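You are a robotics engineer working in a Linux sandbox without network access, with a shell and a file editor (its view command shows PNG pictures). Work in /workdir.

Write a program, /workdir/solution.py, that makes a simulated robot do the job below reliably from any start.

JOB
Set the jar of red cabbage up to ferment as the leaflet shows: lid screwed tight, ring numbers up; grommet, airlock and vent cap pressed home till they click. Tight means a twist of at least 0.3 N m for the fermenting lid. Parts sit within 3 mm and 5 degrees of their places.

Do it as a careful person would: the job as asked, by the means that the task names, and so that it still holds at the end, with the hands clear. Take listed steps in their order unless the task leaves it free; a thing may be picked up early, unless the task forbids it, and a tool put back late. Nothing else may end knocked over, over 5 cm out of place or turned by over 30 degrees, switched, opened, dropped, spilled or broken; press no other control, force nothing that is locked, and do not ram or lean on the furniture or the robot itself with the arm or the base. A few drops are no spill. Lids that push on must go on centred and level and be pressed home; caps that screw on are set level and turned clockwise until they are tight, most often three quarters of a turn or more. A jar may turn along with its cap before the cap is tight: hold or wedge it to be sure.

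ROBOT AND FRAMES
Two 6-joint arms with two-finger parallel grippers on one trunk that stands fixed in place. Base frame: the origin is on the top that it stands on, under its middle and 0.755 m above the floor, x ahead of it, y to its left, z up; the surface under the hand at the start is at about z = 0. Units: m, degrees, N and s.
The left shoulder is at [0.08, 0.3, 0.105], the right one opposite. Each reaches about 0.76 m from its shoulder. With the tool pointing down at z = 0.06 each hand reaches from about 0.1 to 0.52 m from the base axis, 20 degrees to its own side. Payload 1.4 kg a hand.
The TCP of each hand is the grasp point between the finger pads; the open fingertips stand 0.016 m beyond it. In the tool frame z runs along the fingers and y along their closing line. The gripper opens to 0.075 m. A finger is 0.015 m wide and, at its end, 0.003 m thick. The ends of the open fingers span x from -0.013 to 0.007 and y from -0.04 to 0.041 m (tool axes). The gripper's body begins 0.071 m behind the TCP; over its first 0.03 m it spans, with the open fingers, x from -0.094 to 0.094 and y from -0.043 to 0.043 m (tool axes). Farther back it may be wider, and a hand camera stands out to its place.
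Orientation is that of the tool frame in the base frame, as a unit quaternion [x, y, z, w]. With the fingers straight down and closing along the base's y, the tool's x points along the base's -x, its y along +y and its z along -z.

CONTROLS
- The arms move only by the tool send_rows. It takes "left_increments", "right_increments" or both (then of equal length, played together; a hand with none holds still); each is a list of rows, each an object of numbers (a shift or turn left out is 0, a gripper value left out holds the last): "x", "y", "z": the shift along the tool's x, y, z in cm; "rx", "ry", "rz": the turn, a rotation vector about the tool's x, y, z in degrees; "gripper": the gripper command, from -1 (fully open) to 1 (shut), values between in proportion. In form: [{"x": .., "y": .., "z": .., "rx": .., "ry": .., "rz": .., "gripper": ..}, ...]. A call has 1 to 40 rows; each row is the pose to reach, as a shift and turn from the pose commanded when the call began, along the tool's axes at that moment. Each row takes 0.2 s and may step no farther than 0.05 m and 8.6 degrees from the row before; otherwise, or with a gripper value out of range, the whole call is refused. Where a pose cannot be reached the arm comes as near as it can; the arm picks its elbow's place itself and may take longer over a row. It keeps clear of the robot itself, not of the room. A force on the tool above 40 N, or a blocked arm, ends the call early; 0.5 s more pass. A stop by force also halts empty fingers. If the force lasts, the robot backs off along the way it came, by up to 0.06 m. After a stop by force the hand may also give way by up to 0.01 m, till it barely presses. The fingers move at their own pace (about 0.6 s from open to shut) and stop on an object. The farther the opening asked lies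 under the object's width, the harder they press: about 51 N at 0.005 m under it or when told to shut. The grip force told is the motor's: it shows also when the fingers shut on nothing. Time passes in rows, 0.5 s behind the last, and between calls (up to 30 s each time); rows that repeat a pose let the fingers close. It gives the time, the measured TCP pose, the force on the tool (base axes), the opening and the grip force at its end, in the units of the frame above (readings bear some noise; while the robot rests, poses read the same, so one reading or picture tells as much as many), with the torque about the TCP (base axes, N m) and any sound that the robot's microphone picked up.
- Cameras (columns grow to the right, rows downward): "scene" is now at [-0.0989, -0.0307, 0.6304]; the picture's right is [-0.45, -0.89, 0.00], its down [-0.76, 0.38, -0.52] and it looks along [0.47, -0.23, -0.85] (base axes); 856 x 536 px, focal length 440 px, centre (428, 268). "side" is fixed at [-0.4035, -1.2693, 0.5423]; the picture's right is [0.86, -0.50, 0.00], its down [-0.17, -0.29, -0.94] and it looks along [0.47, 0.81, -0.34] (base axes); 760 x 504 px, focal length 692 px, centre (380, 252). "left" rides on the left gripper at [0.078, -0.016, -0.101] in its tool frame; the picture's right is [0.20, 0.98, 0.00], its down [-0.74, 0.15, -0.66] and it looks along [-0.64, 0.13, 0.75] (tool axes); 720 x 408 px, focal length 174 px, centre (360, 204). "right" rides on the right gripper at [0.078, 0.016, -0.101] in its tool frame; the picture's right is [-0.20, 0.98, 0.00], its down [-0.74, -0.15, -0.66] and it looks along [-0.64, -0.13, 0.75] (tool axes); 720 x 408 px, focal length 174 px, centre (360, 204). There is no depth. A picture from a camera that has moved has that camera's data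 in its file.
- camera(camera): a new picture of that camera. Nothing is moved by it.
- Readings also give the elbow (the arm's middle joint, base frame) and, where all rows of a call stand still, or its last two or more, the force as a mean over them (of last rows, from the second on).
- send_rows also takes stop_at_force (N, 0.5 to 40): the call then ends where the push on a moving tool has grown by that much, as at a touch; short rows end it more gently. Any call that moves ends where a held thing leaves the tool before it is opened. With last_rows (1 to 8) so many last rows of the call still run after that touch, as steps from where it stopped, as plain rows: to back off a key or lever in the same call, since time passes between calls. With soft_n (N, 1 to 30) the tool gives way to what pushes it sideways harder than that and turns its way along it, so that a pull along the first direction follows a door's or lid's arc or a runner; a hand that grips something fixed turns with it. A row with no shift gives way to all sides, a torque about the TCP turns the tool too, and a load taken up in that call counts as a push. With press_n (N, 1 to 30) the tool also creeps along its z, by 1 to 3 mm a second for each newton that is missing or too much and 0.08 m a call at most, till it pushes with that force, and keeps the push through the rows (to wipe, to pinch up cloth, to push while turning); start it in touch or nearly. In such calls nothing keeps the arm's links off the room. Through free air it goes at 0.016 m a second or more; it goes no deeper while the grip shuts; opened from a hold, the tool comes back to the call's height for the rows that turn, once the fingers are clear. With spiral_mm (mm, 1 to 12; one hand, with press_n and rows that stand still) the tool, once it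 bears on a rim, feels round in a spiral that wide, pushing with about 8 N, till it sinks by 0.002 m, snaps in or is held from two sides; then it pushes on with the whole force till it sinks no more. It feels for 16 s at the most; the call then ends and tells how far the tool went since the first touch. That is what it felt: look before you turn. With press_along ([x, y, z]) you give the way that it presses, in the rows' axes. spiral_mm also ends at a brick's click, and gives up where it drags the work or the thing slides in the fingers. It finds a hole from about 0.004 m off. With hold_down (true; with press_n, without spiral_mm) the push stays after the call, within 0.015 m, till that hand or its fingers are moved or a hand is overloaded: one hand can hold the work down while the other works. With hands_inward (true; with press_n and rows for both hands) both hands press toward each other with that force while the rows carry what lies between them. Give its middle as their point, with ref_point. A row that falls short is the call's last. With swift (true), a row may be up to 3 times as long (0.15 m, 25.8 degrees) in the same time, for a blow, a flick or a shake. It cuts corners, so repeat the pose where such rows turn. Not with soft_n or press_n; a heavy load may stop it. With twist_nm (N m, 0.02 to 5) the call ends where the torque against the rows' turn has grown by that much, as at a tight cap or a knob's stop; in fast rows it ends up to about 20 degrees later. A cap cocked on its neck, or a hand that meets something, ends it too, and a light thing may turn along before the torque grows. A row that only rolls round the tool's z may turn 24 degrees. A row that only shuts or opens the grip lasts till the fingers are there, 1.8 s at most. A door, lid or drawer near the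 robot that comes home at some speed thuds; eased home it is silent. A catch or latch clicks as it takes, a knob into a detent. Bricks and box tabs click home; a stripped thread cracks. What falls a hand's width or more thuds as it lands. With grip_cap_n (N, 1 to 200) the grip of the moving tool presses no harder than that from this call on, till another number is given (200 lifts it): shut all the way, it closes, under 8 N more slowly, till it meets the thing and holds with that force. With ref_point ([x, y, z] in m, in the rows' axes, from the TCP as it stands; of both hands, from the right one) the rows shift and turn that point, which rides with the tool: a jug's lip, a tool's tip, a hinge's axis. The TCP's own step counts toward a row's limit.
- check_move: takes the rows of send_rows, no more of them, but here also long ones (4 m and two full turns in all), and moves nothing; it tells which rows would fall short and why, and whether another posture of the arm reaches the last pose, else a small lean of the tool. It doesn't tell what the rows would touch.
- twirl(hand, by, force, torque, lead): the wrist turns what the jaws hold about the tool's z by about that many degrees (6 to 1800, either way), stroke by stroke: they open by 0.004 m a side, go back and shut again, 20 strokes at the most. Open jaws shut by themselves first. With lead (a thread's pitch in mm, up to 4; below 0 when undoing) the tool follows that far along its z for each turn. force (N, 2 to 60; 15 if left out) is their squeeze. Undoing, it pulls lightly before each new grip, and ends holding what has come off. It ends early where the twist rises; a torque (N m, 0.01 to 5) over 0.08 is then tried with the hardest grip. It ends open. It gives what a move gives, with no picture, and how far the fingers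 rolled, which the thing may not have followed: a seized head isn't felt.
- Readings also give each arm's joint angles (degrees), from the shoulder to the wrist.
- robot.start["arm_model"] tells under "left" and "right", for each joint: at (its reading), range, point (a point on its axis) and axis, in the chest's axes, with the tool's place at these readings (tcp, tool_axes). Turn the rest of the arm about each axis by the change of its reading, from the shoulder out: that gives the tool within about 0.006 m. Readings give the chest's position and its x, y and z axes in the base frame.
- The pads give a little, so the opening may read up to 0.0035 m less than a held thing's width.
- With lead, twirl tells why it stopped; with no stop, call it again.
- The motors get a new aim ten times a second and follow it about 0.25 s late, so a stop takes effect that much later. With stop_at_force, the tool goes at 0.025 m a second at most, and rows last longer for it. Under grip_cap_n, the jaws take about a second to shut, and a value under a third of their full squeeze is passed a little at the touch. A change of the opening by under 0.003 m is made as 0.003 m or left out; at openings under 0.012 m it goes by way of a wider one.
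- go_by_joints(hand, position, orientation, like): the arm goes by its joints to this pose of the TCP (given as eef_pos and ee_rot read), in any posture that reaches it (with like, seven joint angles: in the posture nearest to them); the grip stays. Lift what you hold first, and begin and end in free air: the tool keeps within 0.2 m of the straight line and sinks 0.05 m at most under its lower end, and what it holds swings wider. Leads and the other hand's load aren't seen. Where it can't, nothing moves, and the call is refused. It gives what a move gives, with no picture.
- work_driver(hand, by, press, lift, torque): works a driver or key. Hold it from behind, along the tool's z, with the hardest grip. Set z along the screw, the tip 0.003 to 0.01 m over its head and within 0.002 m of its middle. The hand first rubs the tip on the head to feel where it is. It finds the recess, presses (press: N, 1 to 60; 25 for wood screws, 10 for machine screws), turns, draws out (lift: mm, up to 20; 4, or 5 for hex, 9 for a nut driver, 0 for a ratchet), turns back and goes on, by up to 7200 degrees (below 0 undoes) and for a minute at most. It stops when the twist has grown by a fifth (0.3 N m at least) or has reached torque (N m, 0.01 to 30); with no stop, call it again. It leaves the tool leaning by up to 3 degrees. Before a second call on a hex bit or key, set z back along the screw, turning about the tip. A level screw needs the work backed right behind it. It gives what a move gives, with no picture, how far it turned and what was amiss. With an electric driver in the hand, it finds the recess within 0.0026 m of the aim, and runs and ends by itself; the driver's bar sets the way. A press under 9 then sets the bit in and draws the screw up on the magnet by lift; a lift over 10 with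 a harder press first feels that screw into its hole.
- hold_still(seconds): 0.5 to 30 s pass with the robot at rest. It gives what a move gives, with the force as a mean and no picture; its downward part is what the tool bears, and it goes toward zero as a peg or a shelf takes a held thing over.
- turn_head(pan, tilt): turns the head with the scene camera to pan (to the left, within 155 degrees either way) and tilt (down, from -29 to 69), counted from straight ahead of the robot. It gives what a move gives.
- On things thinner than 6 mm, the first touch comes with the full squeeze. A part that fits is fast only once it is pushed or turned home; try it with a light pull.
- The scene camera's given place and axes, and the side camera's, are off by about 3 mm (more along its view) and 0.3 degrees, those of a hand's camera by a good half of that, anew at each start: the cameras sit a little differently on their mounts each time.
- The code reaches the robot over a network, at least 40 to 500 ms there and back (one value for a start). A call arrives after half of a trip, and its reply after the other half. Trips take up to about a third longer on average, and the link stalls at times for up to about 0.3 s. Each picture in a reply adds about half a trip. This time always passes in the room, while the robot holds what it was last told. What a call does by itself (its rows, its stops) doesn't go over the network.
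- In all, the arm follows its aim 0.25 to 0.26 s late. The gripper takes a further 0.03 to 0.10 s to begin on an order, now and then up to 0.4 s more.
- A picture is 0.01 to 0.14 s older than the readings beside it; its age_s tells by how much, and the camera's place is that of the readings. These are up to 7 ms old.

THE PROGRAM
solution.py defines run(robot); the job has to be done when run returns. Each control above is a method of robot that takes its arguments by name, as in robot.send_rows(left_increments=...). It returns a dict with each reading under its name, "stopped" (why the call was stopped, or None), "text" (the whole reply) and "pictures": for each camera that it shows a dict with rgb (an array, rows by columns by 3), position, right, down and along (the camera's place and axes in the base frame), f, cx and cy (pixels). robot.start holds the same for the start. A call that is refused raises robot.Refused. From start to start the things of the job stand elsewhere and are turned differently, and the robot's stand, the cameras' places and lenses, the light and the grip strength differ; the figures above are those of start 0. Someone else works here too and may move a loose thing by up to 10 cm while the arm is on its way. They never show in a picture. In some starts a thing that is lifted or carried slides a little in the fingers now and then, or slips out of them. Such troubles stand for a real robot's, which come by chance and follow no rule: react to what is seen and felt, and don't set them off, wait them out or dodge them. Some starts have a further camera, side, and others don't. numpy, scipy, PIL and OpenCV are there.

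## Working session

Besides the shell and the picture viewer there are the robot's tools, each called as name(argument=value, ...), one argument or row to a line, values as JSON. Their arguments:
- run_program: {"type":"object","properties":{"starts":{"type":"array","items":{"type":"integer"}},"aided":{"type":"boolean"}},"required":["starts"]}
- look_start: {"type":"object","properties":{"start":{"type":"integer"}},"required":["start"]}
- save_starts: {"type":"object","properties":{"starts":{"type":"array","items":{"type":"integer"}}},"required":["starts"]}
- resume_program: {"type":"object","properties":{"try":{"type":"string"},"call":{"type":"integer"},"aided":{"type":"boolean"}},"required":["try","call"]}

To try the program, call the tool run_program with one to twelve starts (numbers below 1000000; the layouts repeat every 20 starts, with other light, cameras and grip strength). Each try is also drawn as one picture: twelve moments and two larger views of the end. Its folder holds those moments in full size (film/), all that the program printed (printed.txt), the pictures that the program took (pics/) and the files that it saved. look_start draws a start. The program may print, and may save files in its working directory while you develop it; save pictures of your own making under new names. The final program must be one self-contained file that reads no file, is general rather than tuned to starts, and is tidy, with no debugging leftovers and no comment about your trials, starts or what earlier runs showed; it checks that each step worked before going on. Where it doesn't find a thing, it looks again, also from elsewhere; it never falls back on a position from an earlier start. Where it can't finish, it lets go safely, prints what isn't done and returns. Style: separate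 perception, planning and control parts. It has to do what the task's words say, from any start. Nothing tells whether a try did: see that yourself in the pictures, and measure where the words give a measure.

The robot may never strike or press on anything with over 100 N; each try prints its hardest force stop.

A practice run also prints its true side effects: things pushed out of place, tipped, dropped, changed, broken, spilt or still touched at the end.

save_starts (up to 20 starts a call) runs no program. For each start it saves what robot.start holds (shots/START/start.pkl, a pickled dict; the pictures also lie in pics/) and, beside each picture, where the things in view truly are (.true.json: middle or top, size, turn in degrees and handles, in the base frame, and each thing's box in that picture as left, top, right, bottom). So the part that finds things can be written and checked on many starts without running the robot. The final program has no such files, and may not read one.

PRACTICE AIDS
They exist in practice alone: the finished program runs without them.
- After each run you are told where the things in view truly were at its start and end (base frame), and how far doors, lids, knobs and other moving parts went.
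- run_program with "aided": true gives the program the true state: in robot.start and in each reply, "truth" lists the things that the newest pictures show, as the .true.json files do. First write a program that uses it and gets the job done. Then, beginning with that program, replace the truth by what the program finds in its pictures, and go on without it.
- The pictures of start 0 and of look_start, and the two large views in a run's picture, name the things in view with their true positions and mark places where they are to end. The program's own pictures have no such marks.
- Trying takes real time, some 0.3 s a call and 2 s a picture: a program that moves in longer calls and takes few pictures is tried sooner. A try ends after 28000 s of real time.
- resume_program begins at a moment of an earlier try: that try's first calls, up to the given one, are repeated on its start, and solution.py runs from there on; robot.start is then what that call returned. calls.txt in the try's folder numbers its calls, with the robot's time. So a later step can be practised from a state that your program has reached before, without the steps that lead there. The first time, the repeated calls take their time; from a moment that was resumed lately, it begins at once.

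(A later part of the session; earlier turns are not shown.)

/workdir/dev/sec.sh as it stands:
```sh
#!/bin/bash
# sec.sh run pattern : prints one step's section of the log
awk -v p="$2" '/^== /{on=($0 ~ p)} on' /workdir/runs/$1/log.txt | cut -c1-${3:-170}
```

View /workdir/runs/025_start46/film.png

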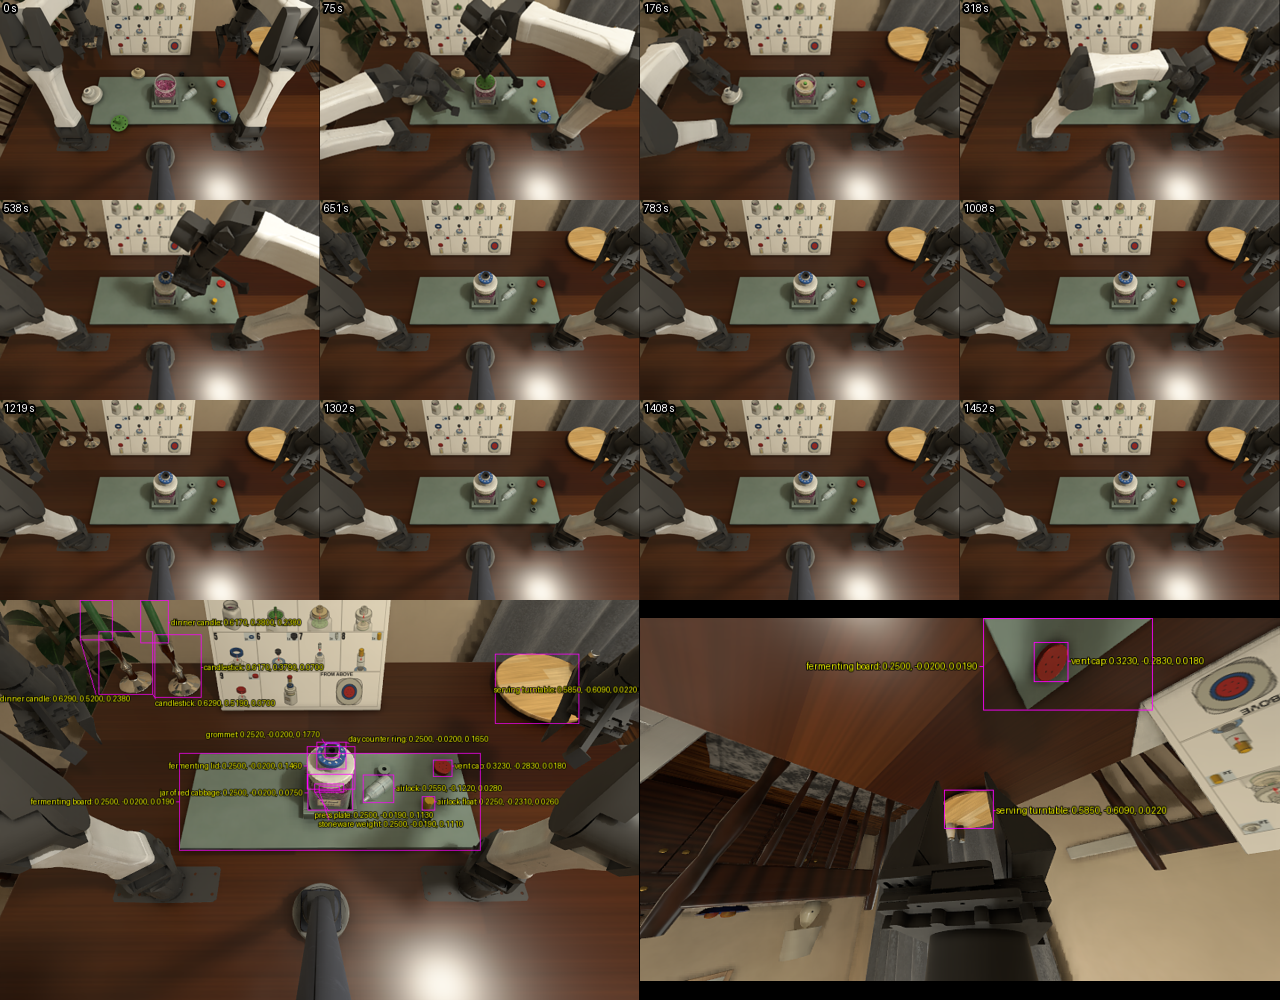

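```bash
cd /workdir && for s in 41 45 46 48 51 52; do ls -l --time-style=full-iso runs/025_start$s/{start.pkl,log.txt} | awk '{print $7}' | cut -c1-8 | xargs echo $s; ls runs/025_start$s/pics/*.png | wc -l; done; du -sh runs; df -h /workdir | tail -1; dev/sec.sh 025_start41 "lid" 150 | grep -v -E "merits|jar s|look c|at grasp" | head -90
```

```text
41 01:51:15 01:27:52
154
45 01:51:29 01:28:30
167
46 02:02:59 01:27:52
369
48 01:52:33 01:27:50
171
51 01:54:28 01:27:52
178
52 01:49:20 01:28:26
148
2.4G	runs
/dev/vda        252G  4.0G   78G   5% /
== fermenting lid t=146 resume at 106 cpu 18
grasp plan_transfer right lean 30 cost 3.6
  closed 45.8 force 51.8
  watcher left
  measure c126 pics [49, 50] lid q0.58 (m0.45 s0.67 sh1.8) at [  0.3   1.5 186.9] tilt 1.3 | true [  0.   2. 187.] tilt 1 moved [ 0.59 -0.15 -0.11 -0.
  offset [ 0.73  1.13 27.49] entry 2.2 tilt 1.3
  measure c129 pics [51, 52] lid q0.64 (m0.49 s0.74 sh1.7) at [ -4.   -0.2 166.4] tilt 3.4 | true [ -3.  -1. 167.] tilt 3 moved [-1.59 -0.47 -0.16 -0.
  offset [-2.51 -0.27  7.03] entry 2.2 tilt 3.4
  poised [-0.17 -0.17 -0.14  0.22 -0.01]
  lowered [-0.98 -0.17  0.  ] [ 1.94 -1.05 -7.77] [-4.4, -0.8, -3.4]
  measure c132 pics [53, 54] lid q0.63 (m0.49 s0.73 sh1.8) at [  2.   -0.8 151.4] tilt 0.0 | true [  1.  -1. 152.] tilt 0 moved [ 1.52  0.01  0.49 -0.
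  offset [ 2.03 -0.75 -7.96] entry 2.2 tilt 0.0
  pushed 3 [ 1.52 -0.33 -8.23] [-3.4, -1.4, -1.7] open 45.8 true [  1.   0. 152.] tilt 0
  pushed 5 [ 1.43 -0.84 -8.65] [-0.9, -0.5, 5.9] open 45.8 true [  1.   0. 152.] tilt 0
  measure c137 pics [55, 56] lid q0.64 (m0.50 s0.73 sh1.7) at [  1.6  -0.5 150.7] tilt 0.5 | true [  1.   0. 152.] tilt 0 moved [ 0.32 -0.55  0.1  -0.
  offset [ 1.86 -0.61 -8.66] entry 2.2 tilt 0.5
  turned 20 lag 1.2 twist 0.15 net -0.00 [ 0.69  0.2  -8.81] [2.8, 2.8, 4.9]
  turned 39 lag 1.2 twist 0.15 net 0.00 [ 0.63 -0.03 -8.92] [2.3, 1.5, 4.9]
  turned 58 lag 1.3 twist 0.18 net 0.03 [ 0.36 -0.11 -9.1 ] [2.4, 2.7, 5.6]
  turned 78 lag 1.5 twist 0.16 net 0.01 [-0.24 -0.09 -9.35] [-1.3, -1.1, 2.5]
  turned 97 lag 1.3 twist 0.09 net -0.06 [-0.56  0.16 -9.65] [0.5, -1.9, 2.0]
  turned 117 lag 1.1 twist 0.12 net -0.02 [-1.07  0.19 -9.99] [-0.7, -2.8, 0.1]
  turned 135 lag 1.2 twist 0.11 net -0.02 [ -1.12   0.07 -10.42] [-1.2, -5.2, 0.8]
  closed 45.8 force 51.8
  measure c152 pics [57, 58] lid q0.74 (m0.65 s0.79 sh1.6) at [  0.1  -1.  150.8] tilt 0.1 | true [  1.  -1. 150.] tilt 0 moved [-1.86 -0.92 -0.32 -0.
  offset [ 0.1  -0.93 -8.63] entry 2.2 tilt 0.1
  turned 20 lag 0.6 twist 0.11 net -0.01 [-0.34 -0.37 -8.97] [3.3, -1.1, 5.0]
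  turned 39 lag 1.0 twist 0.17 net 0.04 [-0.59 -0.64 -9.1 ] [3.2, 1.6, 7.4]
  turned 58 lag 0.8 twist 0.16 net 0.03 [-1.09 -0.55 -9.54] [1.9, 0.9, 5.1]
  turned 78 lag 0.7 twist 0.12 net -0.00 [-1.42 -0.46 -9.72] [0.6, -0.1, 2.8]
  turned 97 lag 0.8 twist 0.15 net 0.02 [-1.73 -0.13 -9.91] [-2.0, -2.7, 1.0]
  turned 117 lag 0.7 twist 0.06 net -0.06 [ -2.28   0.   -10.13] [0.2, -0.3, 4.8]
  turned 136 lag 0.8 twist 0.09 net -0.03 [ -2.79   0.4  -10.33] [-1.5, -2.0, 1.7]
  turned 150 lag 0.4 twist 0.10 net -0.01 [ -2.81   0.32 -10.71] [-1.4, -2.0, 0.0]
  closed 46.1 force 52.1
TROUBLE the fingers did not close on the fermenting lid true [  1.   0. 149.] tilt 0
grasp plan_transfer left lean 30 cost 4.5
  closed 45.2 force 52.3
  watcher right
  measure c182 pics [62, 63] lid q0.67 (m0.56 s0.74 sh1.7) at [  0.1  -0.2 148.3] tilt 0.4 | true [  1.   0. 149.] tilt 0 moved [ 0.25 -0.21 -0.53  0.
  offset [  0.24  -0.18 -11.1 ] entry 2.2 tilt 0.4
  pushed 3 [  0.32   0.15 -12.18] [-3.5, 2.6, -0.3] open 45.2 true [  1.   0. 149.] tilt 0
  pushed 5 [ -0.03   0.24 -12.59] [0.7, -1.6, 7.7] open 45.2 true [  1.   0. 149.] tilt 0
  measure c187 pics [64, 65] lid q0.65 (m0.54 s0.73 sh1.7) at [  0.2   0.1 147.8] tilt 0.5 | true [  1.   0. 149.] tilt 0 moved [0.33 0.07 0.99 0.96 0
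  offset [  0.33   0.27 -11.56] entry 2.2 tilt 0.5
  turned 20 lag 0.3 twist 0.14 net -0.00 [  0.66   0.1  -11.48] [-4.4, 3.1, 0.7]
  turned 39 lag 0.5 twist 0.16 net 0.01 [  0.85   0.43 -11.65] [-6.0, 4.8, 0.4]
  turned 58 lag 0.4 twist 0.15 net 0.00 [  1.06   0.34 -11.73] [-5.2, 2.8, 0.4]
  turned 60 lag 0.4 twist 0.11 net -0.04 [  1.11   0.47 -11.73] [-5.4, 3.0, 0.1]
  closed 44.9 force 51.2
  measure c202 pics [66, 67] lid q0.68 (m0.52 s0.79 sh1.2) at [ -0.5   0.1 148.4] tilt 0.6 | true [  1.   0. 148.] tilt 0 moved [-1.47  0.67 -0.68  1.
  offset [ -0.33  -0.07 -10.96] entry 2.2 tilt 0.6
  turned 20 lag 1.1 twist 0.16 net 0.01 [ -0.24   0.45 -11.28] [2.1, -5.2, 6.7]
  turned 39 lag 0.7 twist 0.15 net -0.00 [  0.13   0.9  -11.73] [2.4, -6.2, 6.4]
  turned 58 lag 0.1 twist 0.13 net -0.02 [  0.07   1.4  -11.68] [2.5, -5.1, 5.5]
  turned 78 lag 0.7 twist 0.16 net 0.01 [  0.52   1.58 -12.25] [-5.1, 6.1, 0.0]
  turned 97 lag 0.8 twist 0.14 net -0.00 [  0.78   1.64 -12.49] [-3.2, 1.2, 1.4]
  turned 117 lag 0.8 twist 0.16 net 0.02 [  1.05   1.48 -12.57] [-5.0, 3.8, 1.3]
  turned 125 lag 0.7 twist 0.19 net 0.04 [  0.98   1.42 -12.62] [-5.4, 4.3, 0.5]
  closed 44.7 force 52.2
  measure c217 pics [68, 69] lid q0.68 (m0.52 s0.79 sh1.2) at [ -0.1   0.6 146.6] tilt 0.5 | true [  1.   0. 147.] tilt 0 moved [-2.16  0.22 -0.49  0.
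  offset [ -0.17   0.37 -12.85] entry 2.2 tilt 0.5
  turned 20 lag 1.2 twist 0.16 net 0.01 [ -0.16   0.55 -13.18] [0.7, -3.8, 6.2]
  turned 39 lag 0.7 twist 0.13 net -0.01 [ -0.16   0.72 -13.64] [-0.7, -0.4, 5.3]
  turned 58 lag 1.7 twist 0.42 net 0.27 [ -0.15   0.92 -13.51] [1.9, -7.3, 7.5]
  turned 60 lag 1.9 twist 0.35 net 0.20 [ -0.41   1.03 -13.8 ] [-2.0, -1.8, 2.3]
  turned 66 lag 2.4 twist 0.39 net 0.24 [ -0.47   1.32 -13.98] [-3.3, 2.7, 0.5]
  turned 68 lag 2.5 twist 0.53 net 0.38 [ -0.6    1.53 -14.07] [-4.2, 3.4, 0.1]
  turned 70 lag 2.8 twist 0.60 net 0.45 [ -0.51   1.53 -14.16] [-5.4, 5.1, 0.1]
  turned 72 lag 2.8 twist 0.55 net 0.40 [ -0.74   1.47 -13.93] [-2.3, -2.6, 5.2]
  turned 74 lag 3.1 twist 0.60 net 0.45 [ -0.94   1.38 -13.93] [-1.8, -2.0, 4.2]
  turned 76 lag 3.1 twist 0.63 net 0.48 [ -0.88   1.45 -14.02] [-2.1, -2.1, 4.1]
  watcher right
  inspect c233 pics [70, 71] lid q0.67 (m0.53 s0.77 sh2.0) at [ -1.    0.8 145.8] tilt 0.7 | true [  0.   0. 146.] tilt 0
  ended [-1.02  0.81 -0.02] tilt 0.7 fast True
```

```bash
cd /workdir && for s in 41 51 52; do dev/sec.sh 025_start$s float 175 | grep -v -E "merits|lid s|at grasp"; done
```

```text
== airlock float t=552 resume at 374 cpu 47
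grasp plan_transfer left lean 44 cost 3.5
  look c380 pics [122, 108] float q0.86 (m0.83 s0.88 sh2.0) at [ -97.5 -219.7   25.6] tilt 0.6 | true [ -99. -218.   26.] tilt 0
  look c382 pics [123, 122] float q0.85 (m0.82 s0.87 sh2.0) at [ -95.9 -221.2   25.4] tilt 0.3 | true [ -99. -218.   26.] tilt 0
  look c384 pics [124, 122, 123] float q0.85 (m0.79 s0.89 sh3.0) at [ -95.5 -221.4   25.3] tilt 0.6 | true [ -99. -218.   26.] tilt 0
  closed 19.4 force 12.9
  watcher right
  measure c394 pics [125, 126] float q0.75 (m0.75 s0.76 sh1.6) at [ -1.    0.3 282.7] tilt 1.4 | true [ -1.   1. 283.] tilt 2 moved [-4.57 -1.44  1.84 -1.43 -0.45]
  offset [ -1.25   0.08 104.19] entry 77.0 tilt 1.4
  poised [-0.31  0.57  0.61 -0.13 -0.08]
  measure c400 pics [127, 128] float q0.76 (m0.75 s0.77 sh1.5) at [  1.1   0.1 258.3] tilt 2.7 | true [  2.   2. 257.] tilt 3 moved [ 0.52  0.88  0.01 -0.06  1.78]
  offset [ 1.08  0.78 79.82] entry 77.0 tilt 2.7
  poised [-0.27  0.43 -0.75 -0.42 -0.3 ]
  lowered None [-2.81  2.87 64.37] [1.6, -3.5, 3.6]
  measure c407 pics [129, 130] float q0.54 (m0.48 s0.63 sh0.9) at [ -3.1   2.4 239.6] tilt 11.8 | true [ -3.   2. 242.] tilt 2 moved [-1.71 -1.19 -2.36  2.12  9.69]
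  offset [-4.28  4.98 61.35] entry 77.0 tilt 11.8
  measure c410 pics [131, 132] float q0.61 (m0.73 s0.65 sh0.8) at [ -1.7  -0.5 243.4] tilt 1.0 | true [ -1.   1. 245.] tilt 10 moved [ 0.19 -0.35  0.7   1.6   0.45]
  offset [-1.95 -0.47 64.89] entry 77.0 tilt 1.0
  poised [ 0.28  0.4  -0.45 -0.41  0.12]
  measure c416 pics [133, 134] float q0.61 (m0.73 s0.73 sh0.7) at [  0.6   0.1 240.4] tilt 1.7 | true [  2.   1. 242.] tilt 9 moved [ 0.07  0.05  0.17  1.89 -0.34]
  offset [ 0.81  0.48 61.94] entry 77.0 tilt 1.7
  inspect c421 pics [135, 136] float q0.00 (m0.00 s0.00 sh0.0) at [  0.   0. 212.] tilt 0.0 | true [  0.   3. 212.] tilt 2
== airlock float t=598 resume at 373 cpu 42
spot airlock float None
  pic 131 left fit 0.00
spot airlock float float q0.84 (m0.74 s0.91 sh2.0) at [-102.  -294.3   26.6] tilt 3.8 | true [-102. -295.   26.] tilt 0
spot airlock float float q0.93 (m0.97 s0.90 sh1.0) at [-102.2 -292.    23.4] tilt 3.1 | true [-102. -295.   26.] tilt 0
grasp plan_shifting right lean -12 cost 2.8
  look c424 pics [142, 140, 136] float q0.79 (m0.77 s0.81 sh3.0) at [-102.2 -294.5   25.5] tilt 0.5 | true [-102. -295.   26.] tilt 0
  look c426 pics [143, 136, 142] float q0.85 (m0.81 s0.87 sh3.0) at [-102.2 -294.3   25.6] tilt 1.2 | true [-102. -295.   26.] tilt 0
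  look c428 pics [144, 142, 143] float q0.91 (m0.83 s0.96 sh3.0) at [-102.  -294.4   25.6] tilt 1.5 | true [-102. -295.   26.] tilt 0
  closed 18.7 force 11.4
  setting down at [  20. -200.   26.] [-0.  0.  1.] cost 4.2
grasp plan_transfer right lean 36 cost 2.9
  look c443 pics [146] float q0.96 (m0.92 s0.99 sh1.0) at [  23.4 -205.7   20. ] tilt 3.4 | true [  19. -202.   26.] tilt 0
  look c445 pics [147, 146] float q0.64 (m0.59 s0.67 sh2.0) at [  22.7 -204.7   25.1] tilt 0.3 | true [  19. -202.   26.] tilt 0
  look c447 pics [148, 146, 147] float q0.70 (m0.64 s0.75 sh3.0) at [  22.2 -204.1   24.8] tilt 0.2 | true [  19. -202.   26.] tilt 0
  closed 19.4 force 10.9
  watcher left
  measure c455 pics [149, 150] float q0.75 (m0.77 s0.73 sh1.6) at [ -2.1  -5.  282.6] tilt 2.8 | true [ -2.  -5. 283.] tilt 5 moved [-4.88 -2.41  1.85 -1.87  1.55]
  offset [ -1.93  -5.69 104.13] entry 77.0 tilt 2.8
  poised [-0.94  0.07 -0.06  0.16  0.15]
  measure c461 pics [151, 152] float q0.81 (m0.78 s0.83 sh1.4) at [ -0.1   0.3 259. ] tilt 5.1 | true [  0.   1. 258.] tilt 4 moved [-0.44  0.24  0.16 -5.74 -2.21]
  offset [ 1.09 -0.02 80.51] entry 77.0 tilt 5.1
  poised [-1.53  0.64  0.27  0.34  1.03]
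  lowered None [-2.97 -1.29 65.49] [1.1, 1.2, 1.2]
  measure c468 pics [153, 154] float q0.63 (m0.80 s0.76 sh0.6) at [ -3.4  -0.4 242.8] tilt 4.3 | true [ -3.   0. 243.] tilt 2 moved [-0.34  0.4  -0.93 -1.88  0.77]
  offset [-4.46 -0.2  64.31] entry 77.0 tilt 4.3
  measure c471 pics [155, 156] float q0.67 (m0.79 s0.76 sh0.7) at [ -1.   -0.8 244.8] tilt 0.6 | true [ -1.  -1. 245.] tilt 3 moved [ 0.04 -0.67 -0.19 -2.04 -0.19]
  offset [-0.91 -0.88 66.27] entry 77.0 tilt 0.6
  poised [ 0.01 -0.11 -0.07  0.22  0.27]
  measure c477 pics [157, 158] float q0.66 (m0.76 s0.77 sh0.7) at [ -0.7   1.  244.1] tilt 1.6 | true [  0.   1. 245.] tilt 3 moved [ 0.03 -0.02  0.09 -2.25 -0.34]
  offset [-0.36  0.8  65.62] entry 77.0 tilt 1.6
  inspect c482 pics [159, 160] float q0.20 (m0.05 s0.57 sh0.1) at [ -1.    1.4 212.2] tilt 0.6 | true [ -1.   2. 212.] tilt 0
== airlock float t=500 resume at 333 cpu 43
grasp plan_transfer left lean 95 cost 6.1
  look c340 pics [108, 11, 4] float q0.90 (m0.86 s0.92 sh3.0) at [-144.2 -160.9    9.9] tilt 87.6 | true [-145. -161.   10.] tilt 88
  look c342 pics [109, 108] float q0.89 (m0.89 s0.90 sh2.0) at [-144.6 -161.3    9.2] tilt 85.6 | true [-145. -161.   10.] tilt 88
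  look c344 pics [110, 108, 109] float q0.84 (m0.84 s0.84 sh3.0) at [-145.2 -161.5    8.6] tilt 84.9 | true [-145. -161.   10.] tilt 88
  closed 18.8 force 13.9
  watcher right
  measure c352 pics [111, 112] float q0.77 (m0.71 s0.81 sh1.3) at [  0.5   1.  281.4] tilt 3.8 | true [  0.   2. 280.] tilt 5 moved [ 2.76  0.19  0.83 -1.88  3.77]
  offset [ -0.42   1.15 102.95] entry 77.0 tilt 3.8
  poised [-0.15  0.86  0.42 -0.21 -0.09]
  measure c356 pics [113, 114] float q0.78 (m0.70 s0.83 sh1.1) at [ -0.2   0.9 259.6] tilt 2.6 | true [ -1.   2. 259.] tilt 1 moved [-3.72  0.39  0.78 -2.6   2.08]
  offset [-0.8   1.23 81.15] entry 77.0 tilt 2.6
  poised [ 0.6  -0.08 -0.35 -0.58 -0.46]
  lowered None [-1.37 -0.14 58.77] [0.7, -0.5, 3.3]
  measure c363 pics [115, 116] float q0.51 (m0.46 s0.91 sh0.4) at [ -0.6   0.7 236. ] tilt 3.3 | true [ -1.   0. 237.] tilt 1 moved [-0.77  0.19 -1.14 -0.68 -0.3 ]
  offset [-0.71  1.44 57.5 ] entry 77.0 tilt 3.3
  measure c366 pics [117, 118] float q0.64 (m0.60 s0.94 sh0.6) at [ -0.2  -0.4 244.6] tilt 1.4 | true [ -1.   0. 245.] tilt 3 moved [ 0.14  0.98 -1.36  0.24  0.94]
  offset [-0.2  -0.03 66.05] entry 77.0 tilt 1.4
  poised [ 1.1   0.04 -0.75 -0.28 -0.1 ]
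  measure c372 pics [119, 120] float q0.58 (m0.63 s0.88 sh0.5) at [ -0.8  -0.5 242.4] tilt 2.8 | true [ -2.  -1. 243.] tilt 3 moved [-0.18  0.23 -1.35  1.06  1.43]
  offset [-1.05  0.15 63.97] entry 77.0 tilt 2.8
  measure c375 pics [121, 122] float q0.62 (m0.59 s0.84 sh0.7) at [ -1.5   0.2 246.1] tilt 0.6 | true [ -2.   0. 246.] tilt 5 moved [ 0.14  0.96  0.71  0.85 -0.54]
  offset [-1.38  0.09 67.58] entry 77.0 tilt 0.6
  poised [ 0.02  0.24  0.23 -0.16 -0.03]
  measure c380 pics [123, 124] float q0.57 (m0.55 s0.84 sh0.6) at [ -0.4   1.6 241.8] tilt 8.0 | true [ -2.   0. 243.] tilt 4 moved [-1.02  1.83  0.33  8.18  1.61]
  offset [ 0.29  3.43 63.43] entry 77.0 tilt 8.0
  measure c383 pics [125, 126] float q0.56 (m0.52 s0.92 sh0.5) at [  1.   -0.  240.7] tilt 7.2 | true [  0.  -1. 243.] tilt 11 moved [-0.2  -0.06 -0.5   0.63 -1.99]
  offset [ 0.18 -1.58 62.3 ] entry 77.0 tilt 7.2
  poised [ 1.07 -0.16 -1.12  0.4   0.28]
  measure c389 pics [127, 128] float q0.60 (m0.65 s0.90 sh0.5) at [ -0.1  -0.1 243.5] tilt 2.3 | true [ -1.   0. 244.] tilt 6 moved [ 1.53  0.95 -0.1  -0.18 -0.15]
  offset [ 0.14 -0.63 64.97] entry 77.0 tilt 2.3
  inspect c394 pics [130, 129] float q0.00 (m0.00 s0.00 sh0.0) at [  0.   0. 212.] tilt 0.0 | true [ -2.   1. 212.] tilt 0
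```

```bash
cd /workdir && dev/sec.sh 025_start41 float 175 | grep -E "merits|measure"; dev/sec.sh 025_start52 float 175 | grep -E "merits|measure"
```

```text
    merits [1.2  1.2  1.48]
  measure c394 pics [125, 126] float q0.75 (m0.75 s0.76 sh1.6) at [ -1.    0.3 282.7] tilt 1.4 | true [ -1.   1. 283.] tilt 2 moved [-4.57 -1.44  1.84 -1.43 -0.45]
    merits [1.51 1.5  1.51]
  measure c400 pics [127, 128] float q0.76 (m0.75 s0.77 sh1.5) at [  1.1   0.1 258.3] tilt 2.7 | true [  2.   2. 257.] tilt 3 moved [ 0.52  0.88  0.01 -0.06  1.78]
    merits [1.25 1.26 1.32]
  measure c407 pics [129, 130] float q0.54 (m0.48 s0.63 sh0.9) at [ -3.1   2.4 239.6] tilt 11.8 | true [ -3.   2. 242.] tilt 2 moved [-1.71 -1.19 -2.36  2.12  9.69]
    merits [1.37 1.34 1.42]
  measure c410 pics [131, 132] float q0.61 (m0.73 s0.65 sh0.8) at [ -1.7  -0.5 243.4] tilt 1.0 | true [ -1.   1. 245.] tilt 10 moved [ 0.19 -0.35  0.7   1.6   0.45]
    merits [1.36 1.36 1.4 ]
  measure c416 pics [133, 134] float q0.61 (m0.73 s0.73 sh0.7) at [  0.6   0.1 240.4] tilt 1.7 | true [  2.   1. 242.] tilt 9 moved [ 0.07  0.05  0.17  1.89 -0.34]
    merits [0.74 0.74 0.74]
    merits [1.52 1.5  1.53]
  measure c352 pics [111, 112] float q0.77 (m0.71 s0.81 sh1.3) at [  0.5   1.  281.4] tilt 3.8 | true [  0.   2. 280.] tilt 5 moved [ 2.76  0.19  0.83 -1.88  3.77]
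    merits [1.14 1.11 1.53]
  measure c356 pics [113, 114] float q0.78 (m0.70 s0.83 sh1.1) at [ -0.2   0.9 259.6] tilt 2.6 | true [ -1.   2. 259.] tilt 1 moved [-3.72  0.39  0.78 -2.6   2.08]
    merits [1.12 1.2  1.13]
  measure c363 pics [115, 116] float q0.51 (m0.46 s0.91 sh0.4) at [ -0.6   0.7 236. ] tilt 3.3 | true [ -1.   0. 237.] tilt 1 moved [-0.77  0.19 -1.14 -0.68 -0.3 ]
    merits [1.31 1.33 1.33]
  measure c366 pics [117, 118] float q0.64 (m0.60 s0.94 sh0.6) at [ -0.2  -0.4 244.6] tilt 1.4 | true [ -1.   0. 245.] tilt 3 moved [ 0.14  0.98 -1.36  0.24  0.94]
    merits [1.27 1.26 1.25]
  measure c372 pics [119, 120] float q0.58 (m0.63 s0.88 sh0.5) at [ -0.8  -0.5 242.4] tilt 2.8 | true [ -2.  -1. 243.] tilt 3 moved [-0.18  0.23 -1.35  1.06  1.43]
    merits [1.33 1.3  1.36]
  measure c375 pics [121, 122] float q0.62 (m0.59 s0.84 sh0.7) at [ -1.5   0.2 246.1] tilt 0.6 | true [ -2.   0. 246.] tilt 5 moved [ 0.14  0.96  0.71  0.85 -0.54]
    merits [1.22 1.25 1.33]
  measure c380 pics [123, 124] float q0.57 (m0.55 s0.84 sh0.6) at [ -0.4   1.6 241.8] tilt 8.0 | true [ -2.   0. 243.] tilt 4 moved [-1.02  1.83  0.33  8.18  1.61]
    merits [1.28 1.26 1.26]
  measure c383 pics [125, 126] float q0.56 (m0.52 s0.92 sh0.5) at [  1.   -0.  240.7] tilt 7.2 | true [  0.  -1. 243.] tilt 11 moved [-0.2  -0.06 -0.5   0.63 -1.99]
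    merits [1.29 1.31 1.33]
  measure c389 pics [127, 128] float q0.60 (m0.65 s0.90 sh0.5) at [ -0.1  -0.1 243.5] tilt 2.3 | true [ -1.   0. 244.] tilt 6 moved [ 1.53  0.95 -0.1  -0.18 -0.15]
    merits [0.74 0.77 0.77]
```

View /workdir/runs/025_start41/ov7.jpg

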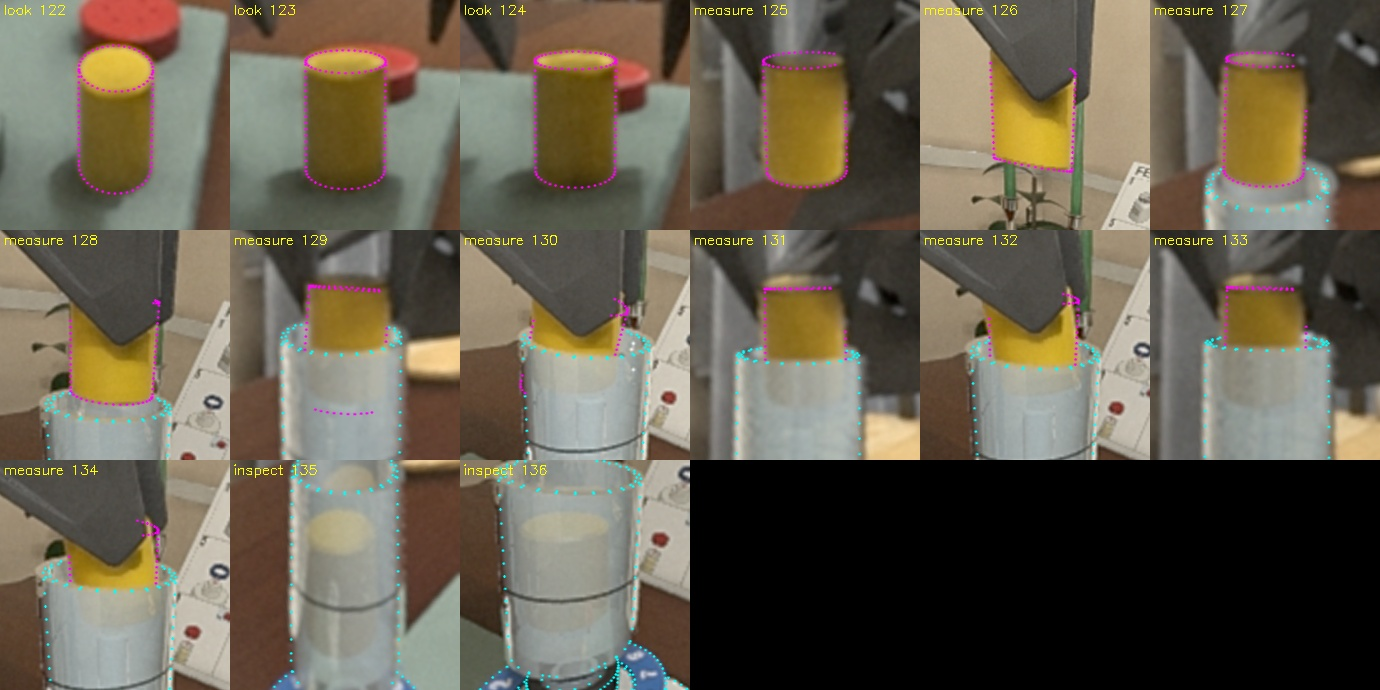

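```bash
cd /workdir && cat runs/025_start{41,45,46,48,51,52}/log.txt | grep "^spot" | head -0; for s in 41 45 46 48 51 52; do grep "^spot" runs/025_start$s/log.txt | head -8 | sed -E 's/spot [a-z ]* ([a-z]+) q/\1 q/' | cut -c1-110; done; dev/sec.sh 025_start48 "plate" 150 | grep -v -E "merits|jar s|look c|at grasp"; dev/sec.sh 025_start48 "weight" 150 | grep -v -E "merits|jar s|look c|at grasp" | head -50
```

```text
plate q0.94 (m0.95 s0.93 sh3.0) at [-100.1  117.    31.9] tilt 0.7 | true [-101.  118.   33.] tilt 0
ring q0.84 (m0.76 s0.89 sh3.3) at [  -2.8 -200.4   17.9] tilt 0.5 | true [  -3. -200.   17.] tilt 0
cap q0.98 (m0.94 s1.00 sh1.5) at [ -85.4 -279.2   16.7] tilt 0.7 | true [ -86. -279.   18.] tilt 0
float q0.94 (m0.87 s0.99 sh1.0) at [ -97.6 -219.4   25. ] tilt 4.5 | true [ -99. -218.   26.] tilt 0
weight q0.75 (m0.64 s0.82 sh3.9) at [104.2 171.4  27. ] tilt 1.4 | true [104. 171.  28.] tilt 0
lid q0.93 (m0.97 s0.91 sh2.4) at [-68.1 273.8  36.4] tilt 0.7 | true [-68. 274.  37.] tilt 0
airlock q0.36 (m0.25 s0.43 sh4.0) at [ 112.7 -145.2   26. ] tilt 87.2 | true [ 100. -149.   28.] tilt 90
grommet q0.90 (m0.87 s0.92 sh3.5) at [ -12.3 -128.2   18.5] tilt 3.2 | true [ -14. -128.   21.] tilt 0
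plate q0.91 (m0.91 s0.92 sh3.0) at [-103.2   70.3   33.2] tilt 1.0 | true [-104.   71.   33.] tilt 0
ring q0.83 (m0.80 s0.85 sh3.0) at [ 94.4 -17.4  16.6] tilt 0.4 | true [ 94. -18.  17.] tilt 0
cap q0.93 (m0.86 s0.97 sh3.5) at [ -33.8 -227.7   17.2] tilt 5.2 | true [ -34. -228.   18.] tilt 0
float q0.78 (m0.65 s0.86 sh3.8) at [ 133.5 -129.4   17.8] tilt 2.8 | true [ 136. -130.   14.] tilt 0
weight q0.69 (m0.52 s0.80 sh3.5) at [86.3 99.  26.8] tilt 1.0 | true [86. 99. 28.] tilt 0
lid q0.92 (m0.92 s0.91 sh3.3) at [-44.5 261.8  35.5] tilt 0.5 | true [-45. 262.  37.] tilt 0
airlock q0.60 (m0.59 s0.61 sh3.4) at [  25.8 -178.5   28.8] tilt 89.4 | true [  27. -180.   28.] tilt 90
grommet q0.90 (m0.86 s0.92 sh2.0) at [-136.9  -64.     3.4] tilt 3.7 | true [-139.  -65.    9.] tilt 0
plate q0.96 (m0.99 s0.95 sh1.6) at [-116.9  185.7   32.3] tilt 2.2 | true [-117.  186.   33.] tilt 0
ring q0.87 (m0.80 s0.91 sh1.0) at [ -90.3 -246.2   15.8] tilt 1.2 | true [ -91. -245.   17.] tilt 0
cap q0.91 (m0.81 s0.98 sh4.0) at [  72.8 -262.6   17.8] tilt 2.9 | true [  73. -263.   18.] tilt 0
float q0.92 (m0.87 s0.95 sh1.6) at [ -24.8 -211.9   23.7] tilt 1.9 | true [ -25. -211.   26.] tilt 0
weight q0.85 (m0.73 s0.94 sh3.7) at [140.1 125.5  21.8] tilt 13.3 | true [140. 126.  23.] tilt 14
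lid q0.90 (m0.93 s0.88 sh3.2) at [ 12.7 325.   33.5] tilt 12.3 | true [ 13. 325.  34.] tilt 13
airlock q0.82 (m0.76 s0.86 sh2.3) at [   3.9 -103.7   27.4] tilt 89.4 | true [   3. -104.   28.] tilt 90
grommet q0.72 (m0.69 s0.73 sh4.0) at [133.3 -86.9  10.2] tilt 88.4 | true [134. -87.  11.] tilt 90
plate q0.95 (m0.99 s0.92 sh2.0) at [-128.3  231.9   32.2] tilt 20.7 | true [-128.  232.   31.] tilt 21
ring q0.74 (m0.69 s0.77 sh3.4) at [   4.8 -110.8   16.5] tilt 1.6 | true [   4. -111.   17.] tilt 0
cap q0.87 (m0.76 s0.95 sh4.0) at [  80.9 -298.2   17.2] tilt 2.5 | true [  81. -298.   18.] tilt 0
float q0.88 (m0.76 s0.95 sh2.5) at [ -63.  -227.5   24.5] tilt 3.1 | true [ -64. -227.   26.] tilt 0
weight q0.86 (m0.72 s0.95 sh4.0) at [138.1  75.3  20.3] tilt 14.5 | true [136.  74.  24.] tilt 15
lid q0.90 (m0.90 s0.89 sh4.0) at [ -6.1 292.2  37.4] tilt 0.7 | true [ -5. 292.  37.] tilt 0
airlock q0.82 (m0.84 s0.82 sh2.8) at [-46.5 101.1  31.1] tilt 90.5 | true [-46. 100.  28.] tilt 90
grommet q0.71 (m0.60 s0.78 sh3.2) at [ 80.4 -65.6  18. ] tilt 2.1 | true [ 80. -65.  21.] tilt 0
plate q0.95 (m0.98 s0.93 sh2.0) at [-100.3  210.7   34.5] tilt 1.7 | true [-100.  211.   33.] tilt 0
ring q0.87 (m0.83 s0.90 sh3.8) at [ 125.7 -129.7   15.6] tilt 22.8 | true [ 126. -130.   15.] tilt 24
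cap q0.85 (m0.80 s0.88 sh4.0) at [ 136.  -253.4   13.2] tilt 16.9 | true [ 137. -254.   12.] tilt 20
spot airlock float None
weight q0.87 (m0.73 s0.96 sh4.0) at [135.6 136.9  22.5] tilt 15.1 | true [135. 137.  24.] tilt 16
lid q0.89 (m0.90 s0.89 sh3.5) at [  0.1 244.9  35.5] tilt 0.6 | true [  0. 245.  37.] tilt 0
airlock q0.87 (m0.84 s0.89 sh4.0) at [  78.6 -403.3   17. ] tilt 89.7 | true [  79. -404.   16.] tilt 90
grommet q0.80 (m0.75 s0.84 sh3.4) at [  56.  -171.9   20.1] tilt 2.5 | true [  56. -172.   21.] tilt 0
plate q0.95 (m0.99 s0.92 sh1.6) at [-103.5   67.    34.4] tilt 1.5 | true [-103.   67.   33.] tilt 0
ring q0.85 (m0.77 s0.90 sh1.8) at [ -86.4 -282.8   16.2] tilt 2.2 | true [ -87. -282.   17.] tilt 0
cap q0.91 (m0.86 s0.95 sh4.0) at [  69.2 -300.8   17.9] tilt 1.8 | true [  70. -302.   18.] tilt 0
float q0.93 (m0.86 s0.97 sh2.0) at [-144.1 -161.2   10. ] tilt 88.6 | true [-145. -161.   10.] tilt 88
weight q0.79 (m0.66 s0.88 sh3.5) at [118.   74.6  27. ] tilt 1.1 | true [118.  74.  28.] tilt 0
lid q0.88 (m0.89 s0.88 sh2.4) at [-46.9 206.2  35.9] tilt 0.5 | true [-47. 206.  37.] tilt 0
airlock q0.76 (m0.76 s0.77 sh3.9) at [  93.1 -215.8   30.1] tilt 89.9 | true [  94. -219.   28.] tilt 90
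grommet q0.78 (m0.68 s0.85 sh2.0) at [-133.7  -52.4    8.8] tilt 14.3 | true [-136.  -53.    9.] tilt 0
== press plate t=34 resume at 18 cpu 6
grasp plan_transfer left lean 22 cost 2.2
  closed 11.8 force 25.2
  watcher right
  measure c33 pics [15, 16] plate q0.80 (m0.71 s0.86 sh1.6) at [ -0.7   1.3 189.4] tilt 0.6 | true [ -1.   1. 188.] tilt 1 moved [-2.1  -0.4   1.82 -0
  offset [-0.62  1.08 33.49] entry 2.2 tilt 0.6
  poised [ 0.16 -0.24  0.98 -0.15  0.06]
  measure c40 pics [17, 18] plate q0.82 (m0.77 s0.86 sh1.6) at [  0.6   1.  157.8] tilt 1.0 | true [  0.   1. 157.] tilt 1 moved [ 0.65  1.57 -1.93 -0
  offset [0.4  1.25 1.95] entry 2.2 tilt 1.0
  poised [-0.17  0.12  0.25  0.07 -0.16]
  lowered None [-1.49  2.27 -7.8 ] [1.1, -2.7, 1.7]
  measure c46 pics [19, 20] plate q0.60 (m0.43 s0.72 sh1.5) at [ -1.7   1.  148.2] tilt 1.8 | true [ -1.   2. 148.] tilt 1 moved [-0.68  0.61  1.32  0
  offset [-1.57  1.7  -7.69] entry 2.2 tilt 1.8
  measure c49 pics [21, 22] plate q0.41 (m0.28 s0.50 sh1.6) at [ -0.1   1.5 115.8] tilt 1.6 | true [ -1.   1. 113.] tilt 1 moved [ 0.15 -0.11  1.19 -1
  offset [ -0.52   1.11 -40.07] entry 2.2 tilt 1.6
  poised [ 0.2   0.77 -0.1   0.33 -0.19]
  measure c56 pics [23, 24] plate q0.45 (m0.37 s0.51 sh1.5) at [  1.4   0.8 116.9] tilt 4.3 | true [  1.   1. 114.] tilt 1 moved [-0.13  3.11  1.49  0
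  offset [  1.18   2.35 -38.98] entry 2.2 tilt 4.3
  measure c59 pics [25, 26] plate q0.51 (m0.38 s0.59 sh1.5) at [ -0.5   1.3 117.8] tilt 1.3 | true [ -2.   2. 116.] tilt 5 moved [ 0.46 -0.33 -1.32  0
  offset [ -0.05   1.14 -38.07] entry 2.2 tilt 1.3
  poised [ 0.8  -0.28 -0.78  0.07  0.39]
  measure c66 pics [27, 28] plate q0.46 (m0.33 s0.54 sh1.5) at [ -0.1   0.7 117. ] tilt 2.2 | true [ -1.   1. 115.] tilt 4 moved [ 0.28  0.86  0.   -0
  offset [  0.11  -0.07 -38.85] entry 2.2 tilt 2.2
  inspect c71 pics [29, 30] plate q0.49 (m0.31 s0.61 sh1.9) at [ -0.7   0.5 116.1] tilt 1.6 | true [ -1.   1. 113.] tilt 0
  ended [-0.73  0.46  2.68] tilt 1.6 fast True
== stoneware weight t=100 resume at 69 cpu 13
grasp plan_transfer left lean 30 cost 3.2
  closed 25.1 force 45.6
  watcher right
  measure c89 pics [34, 35] weight q0.74 (m0.60 s0.83 sh1.6) at [  0.3   5.  173.3] tilt 0.7 | true [  0.   5. 173.] tilt 1 moved [-0.3   1.69  0.17  
  offset [-5.09  2.53 63.33] entry 42.0 tilt 0.7
  measure c92 pics [36, 37] weight q0.72 (m0.64 s0.76 sh1.5) at [ -5.2  -2.1 154.4] tilt 8.6 | true [ -6.  -1. 155.] tilt 8 moved [ 0.61  0.68  0.29  
  offset [-0.87 -1.93 44.9 ] entry 42.0 tilt 8.6
  poised [ 0.06  0.06  0.12  0.21 -0.56]
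  lowered [-0.92 -0.39  0.02] [-3.79  1.19 26.86] [-0.9, 1.9, -2.3]
  measure c96 pics [38, 39] weight q0.56 (m0.35 s0.70 sh1.6) at [ -3.2   3.9 137.2] tilt 3.2 | true [ -3.   3. 137.] tilt 4 moved [-2.6   0.21  1.15  
  offset [-5.46  0.2  27.43] entry 42.0 tilt 3.2
  measure c101 pics [40, 41] weight q0.71 (m0.63 s0.76 sh1.7) at [  4.9  -2.8 157.5] tilt 8.6 | true [  5.  -2. 158.] tilt 9 moved [ 2.56  0.36 -0.86 
  offset [ 5.47  2.34 48.14] entry 42.0 tilt 8.6
  poised [-0.28  0.08 -0.14 -0.46 -0.15]
  lowered [ 0.92  0.39 -0.02] [-2.23 -0.95 24.28] [2.5, -4.8, 1.6]
  measure c107 pics [42, 43] weight q0.57 (m0.41 s0.68 sh1.6) at [ -2.2   4.  133.6] tilt 2.9 | true [ -2.   4. 133.] tilt 3 moved [-1.68  2.94  0.36 
  offset [-3.7   0.91 24.05] entry 42.0 tilt 2.9
  measure c110 pics [44, 45] weight q0.60 (m0.37 s0.74 sh1.5) at [ -1.3  -0.4 111.8] tilt 0.6 | true [ -2.  -1. 112.] tilt 1 moved [ 0.58 -0.47 -1.02 
  offset [-1.33 -0.29  3.91] entry 42.0 tilt 0.6
  poised [ 0.63  0.39  0.52 -0.25  0.26]
  measure c117 pics [46, 47] weight q0.54 (m0.30 s0.70 sh1.6) at [  1.    0.8 111.5] tilt 0.9 | true [  0.   1. 112.] tilt 1 moved [ 0.55  0.6   0.29 
  offset [1.21 0.7  3.6 ] entry 42.0 tilt 0.9
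  measure c120 pics [48, 49] weight q0.58 (m0.34 s0.74 sh1.5) at [ -0.2  -0.4 115.6] tilt 0.6 | true [  0.   0. 116.] tilt 0 moved [-0.66  3.05  0.82 
  offset [-0.1  -0.56  7.67] entry 42.0 tilt 0.6
  poised [-1.28  0.6  -0.41  0.09  0.05]
  measure c127 pics [50, 51] weight q0.60 (m0.35 s0.76 sh1.6) at [  1.2  -0.6 111.3] tilt 0.6 | true [  0.  -1. 112.] tilt 0 moved [-0.11  0.8  -0.09 
  offset [ 1.33 -0.51  3.38] entry 42.0 tilt 0.6
  measure c130 pics [52, 53] weight q0.52 (m0.24 s0.71 sh1.6) at [ -0.3  -1.  111.6] tilt 0.7 | true [ -1.  -1. 111.] tilt 0 moved [ 0.29 -0.16 -0.15 
  offset [-0.34 -1.13  3.65] entry 42.0 tilt 0.7
  poised [-0.74  0.77 -0.37  0.12  0.2 ]
  measure c137 pics [54, 55] weight q0.54 (m0.23 s0.74 sh1.5) at [  0.4   1.2 111.6] tilt 0.8 | true [  0.   2. 112.] tilt 1 moved [0.04 2.03 0.51 0.1
  offset [0.49 1.39 3.73] entry 42.0 tilt 0.8
  measure c140 pics [56, 57] weight q0.52 (m0.26 s0.69 sh1.6) at [ -0.3   0.5 112.6] tilt 0.5 | true [ -1.   1. 113.] tilt 0 moved [-0.38 -0.32 -0.91 
  offset [-0.36  0.4   4.65] entry 42.0 tilt 0.5
  poised [ 0.19 -0.42  0.22  0.03  0.14]
  measure c147 pics [58, 59] weight q0.58 (m0.25 s0.80 sh1.5) at [ -0.    1.1 111.6] tilt 0.8 | true [ -1.   1. 112.] tilt 1 moved [-0.53  2.72  0.86 
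  offset [0.08 1.26 3.67] entry 42.0 tilt 0.8
  inspect c152 pics [60, 61] weight q0.68 (m0.45 s0.83 sh1.8) at [ -0.5   1.8 110.8] tilt 0.4 | true [ -1.   2. 111.] tilt 0
  ended [-0.51  1.85 -0.28] tilt 0.4 fast True
TROUBLE the stoneware weight is not in its place true [ -1.   2. 111.] tilt 0
grasp plan_transfer right lean 15 cost 4.0
  closed 25.1 force 46.0
  watcher left
  measure c167 pics [65, 66] weight q0.60 (m0.40 s0.73 sh1.5) at [  0.8   0.6 111. ] tilt 0.4 | true [  0.   0. 111.] tilt 0 moved [-0.19 -1.39  0.2  
  offset [0.81 0.69 3.1 ] entry 42.0 tilt 0.4
  measure c170 pics [67, 68] weight q0.66 (m0.44 s0.80 sh1.5) at [  0.3  -1.1 113.7] tilt 0.6 | true [  0.  -1. 114.] tilt 1 moved [-0.03 -1.45  0.27 
  offset [ 0.14 -1.24  5.81] entry 42.0 tilt 0.6
  poised [-0.78 -0.67 -0.24 -0.   -0.14]
  measure c177 pics [69, 70] weight q0.61 (m0.40 s0.75 sh1.5) at [  0.7  -0.8 111.3] tilt 0.7 | true [  0.  -1. 112.] tilt 1 moved [-0.16 -1.44 -0.15 
```

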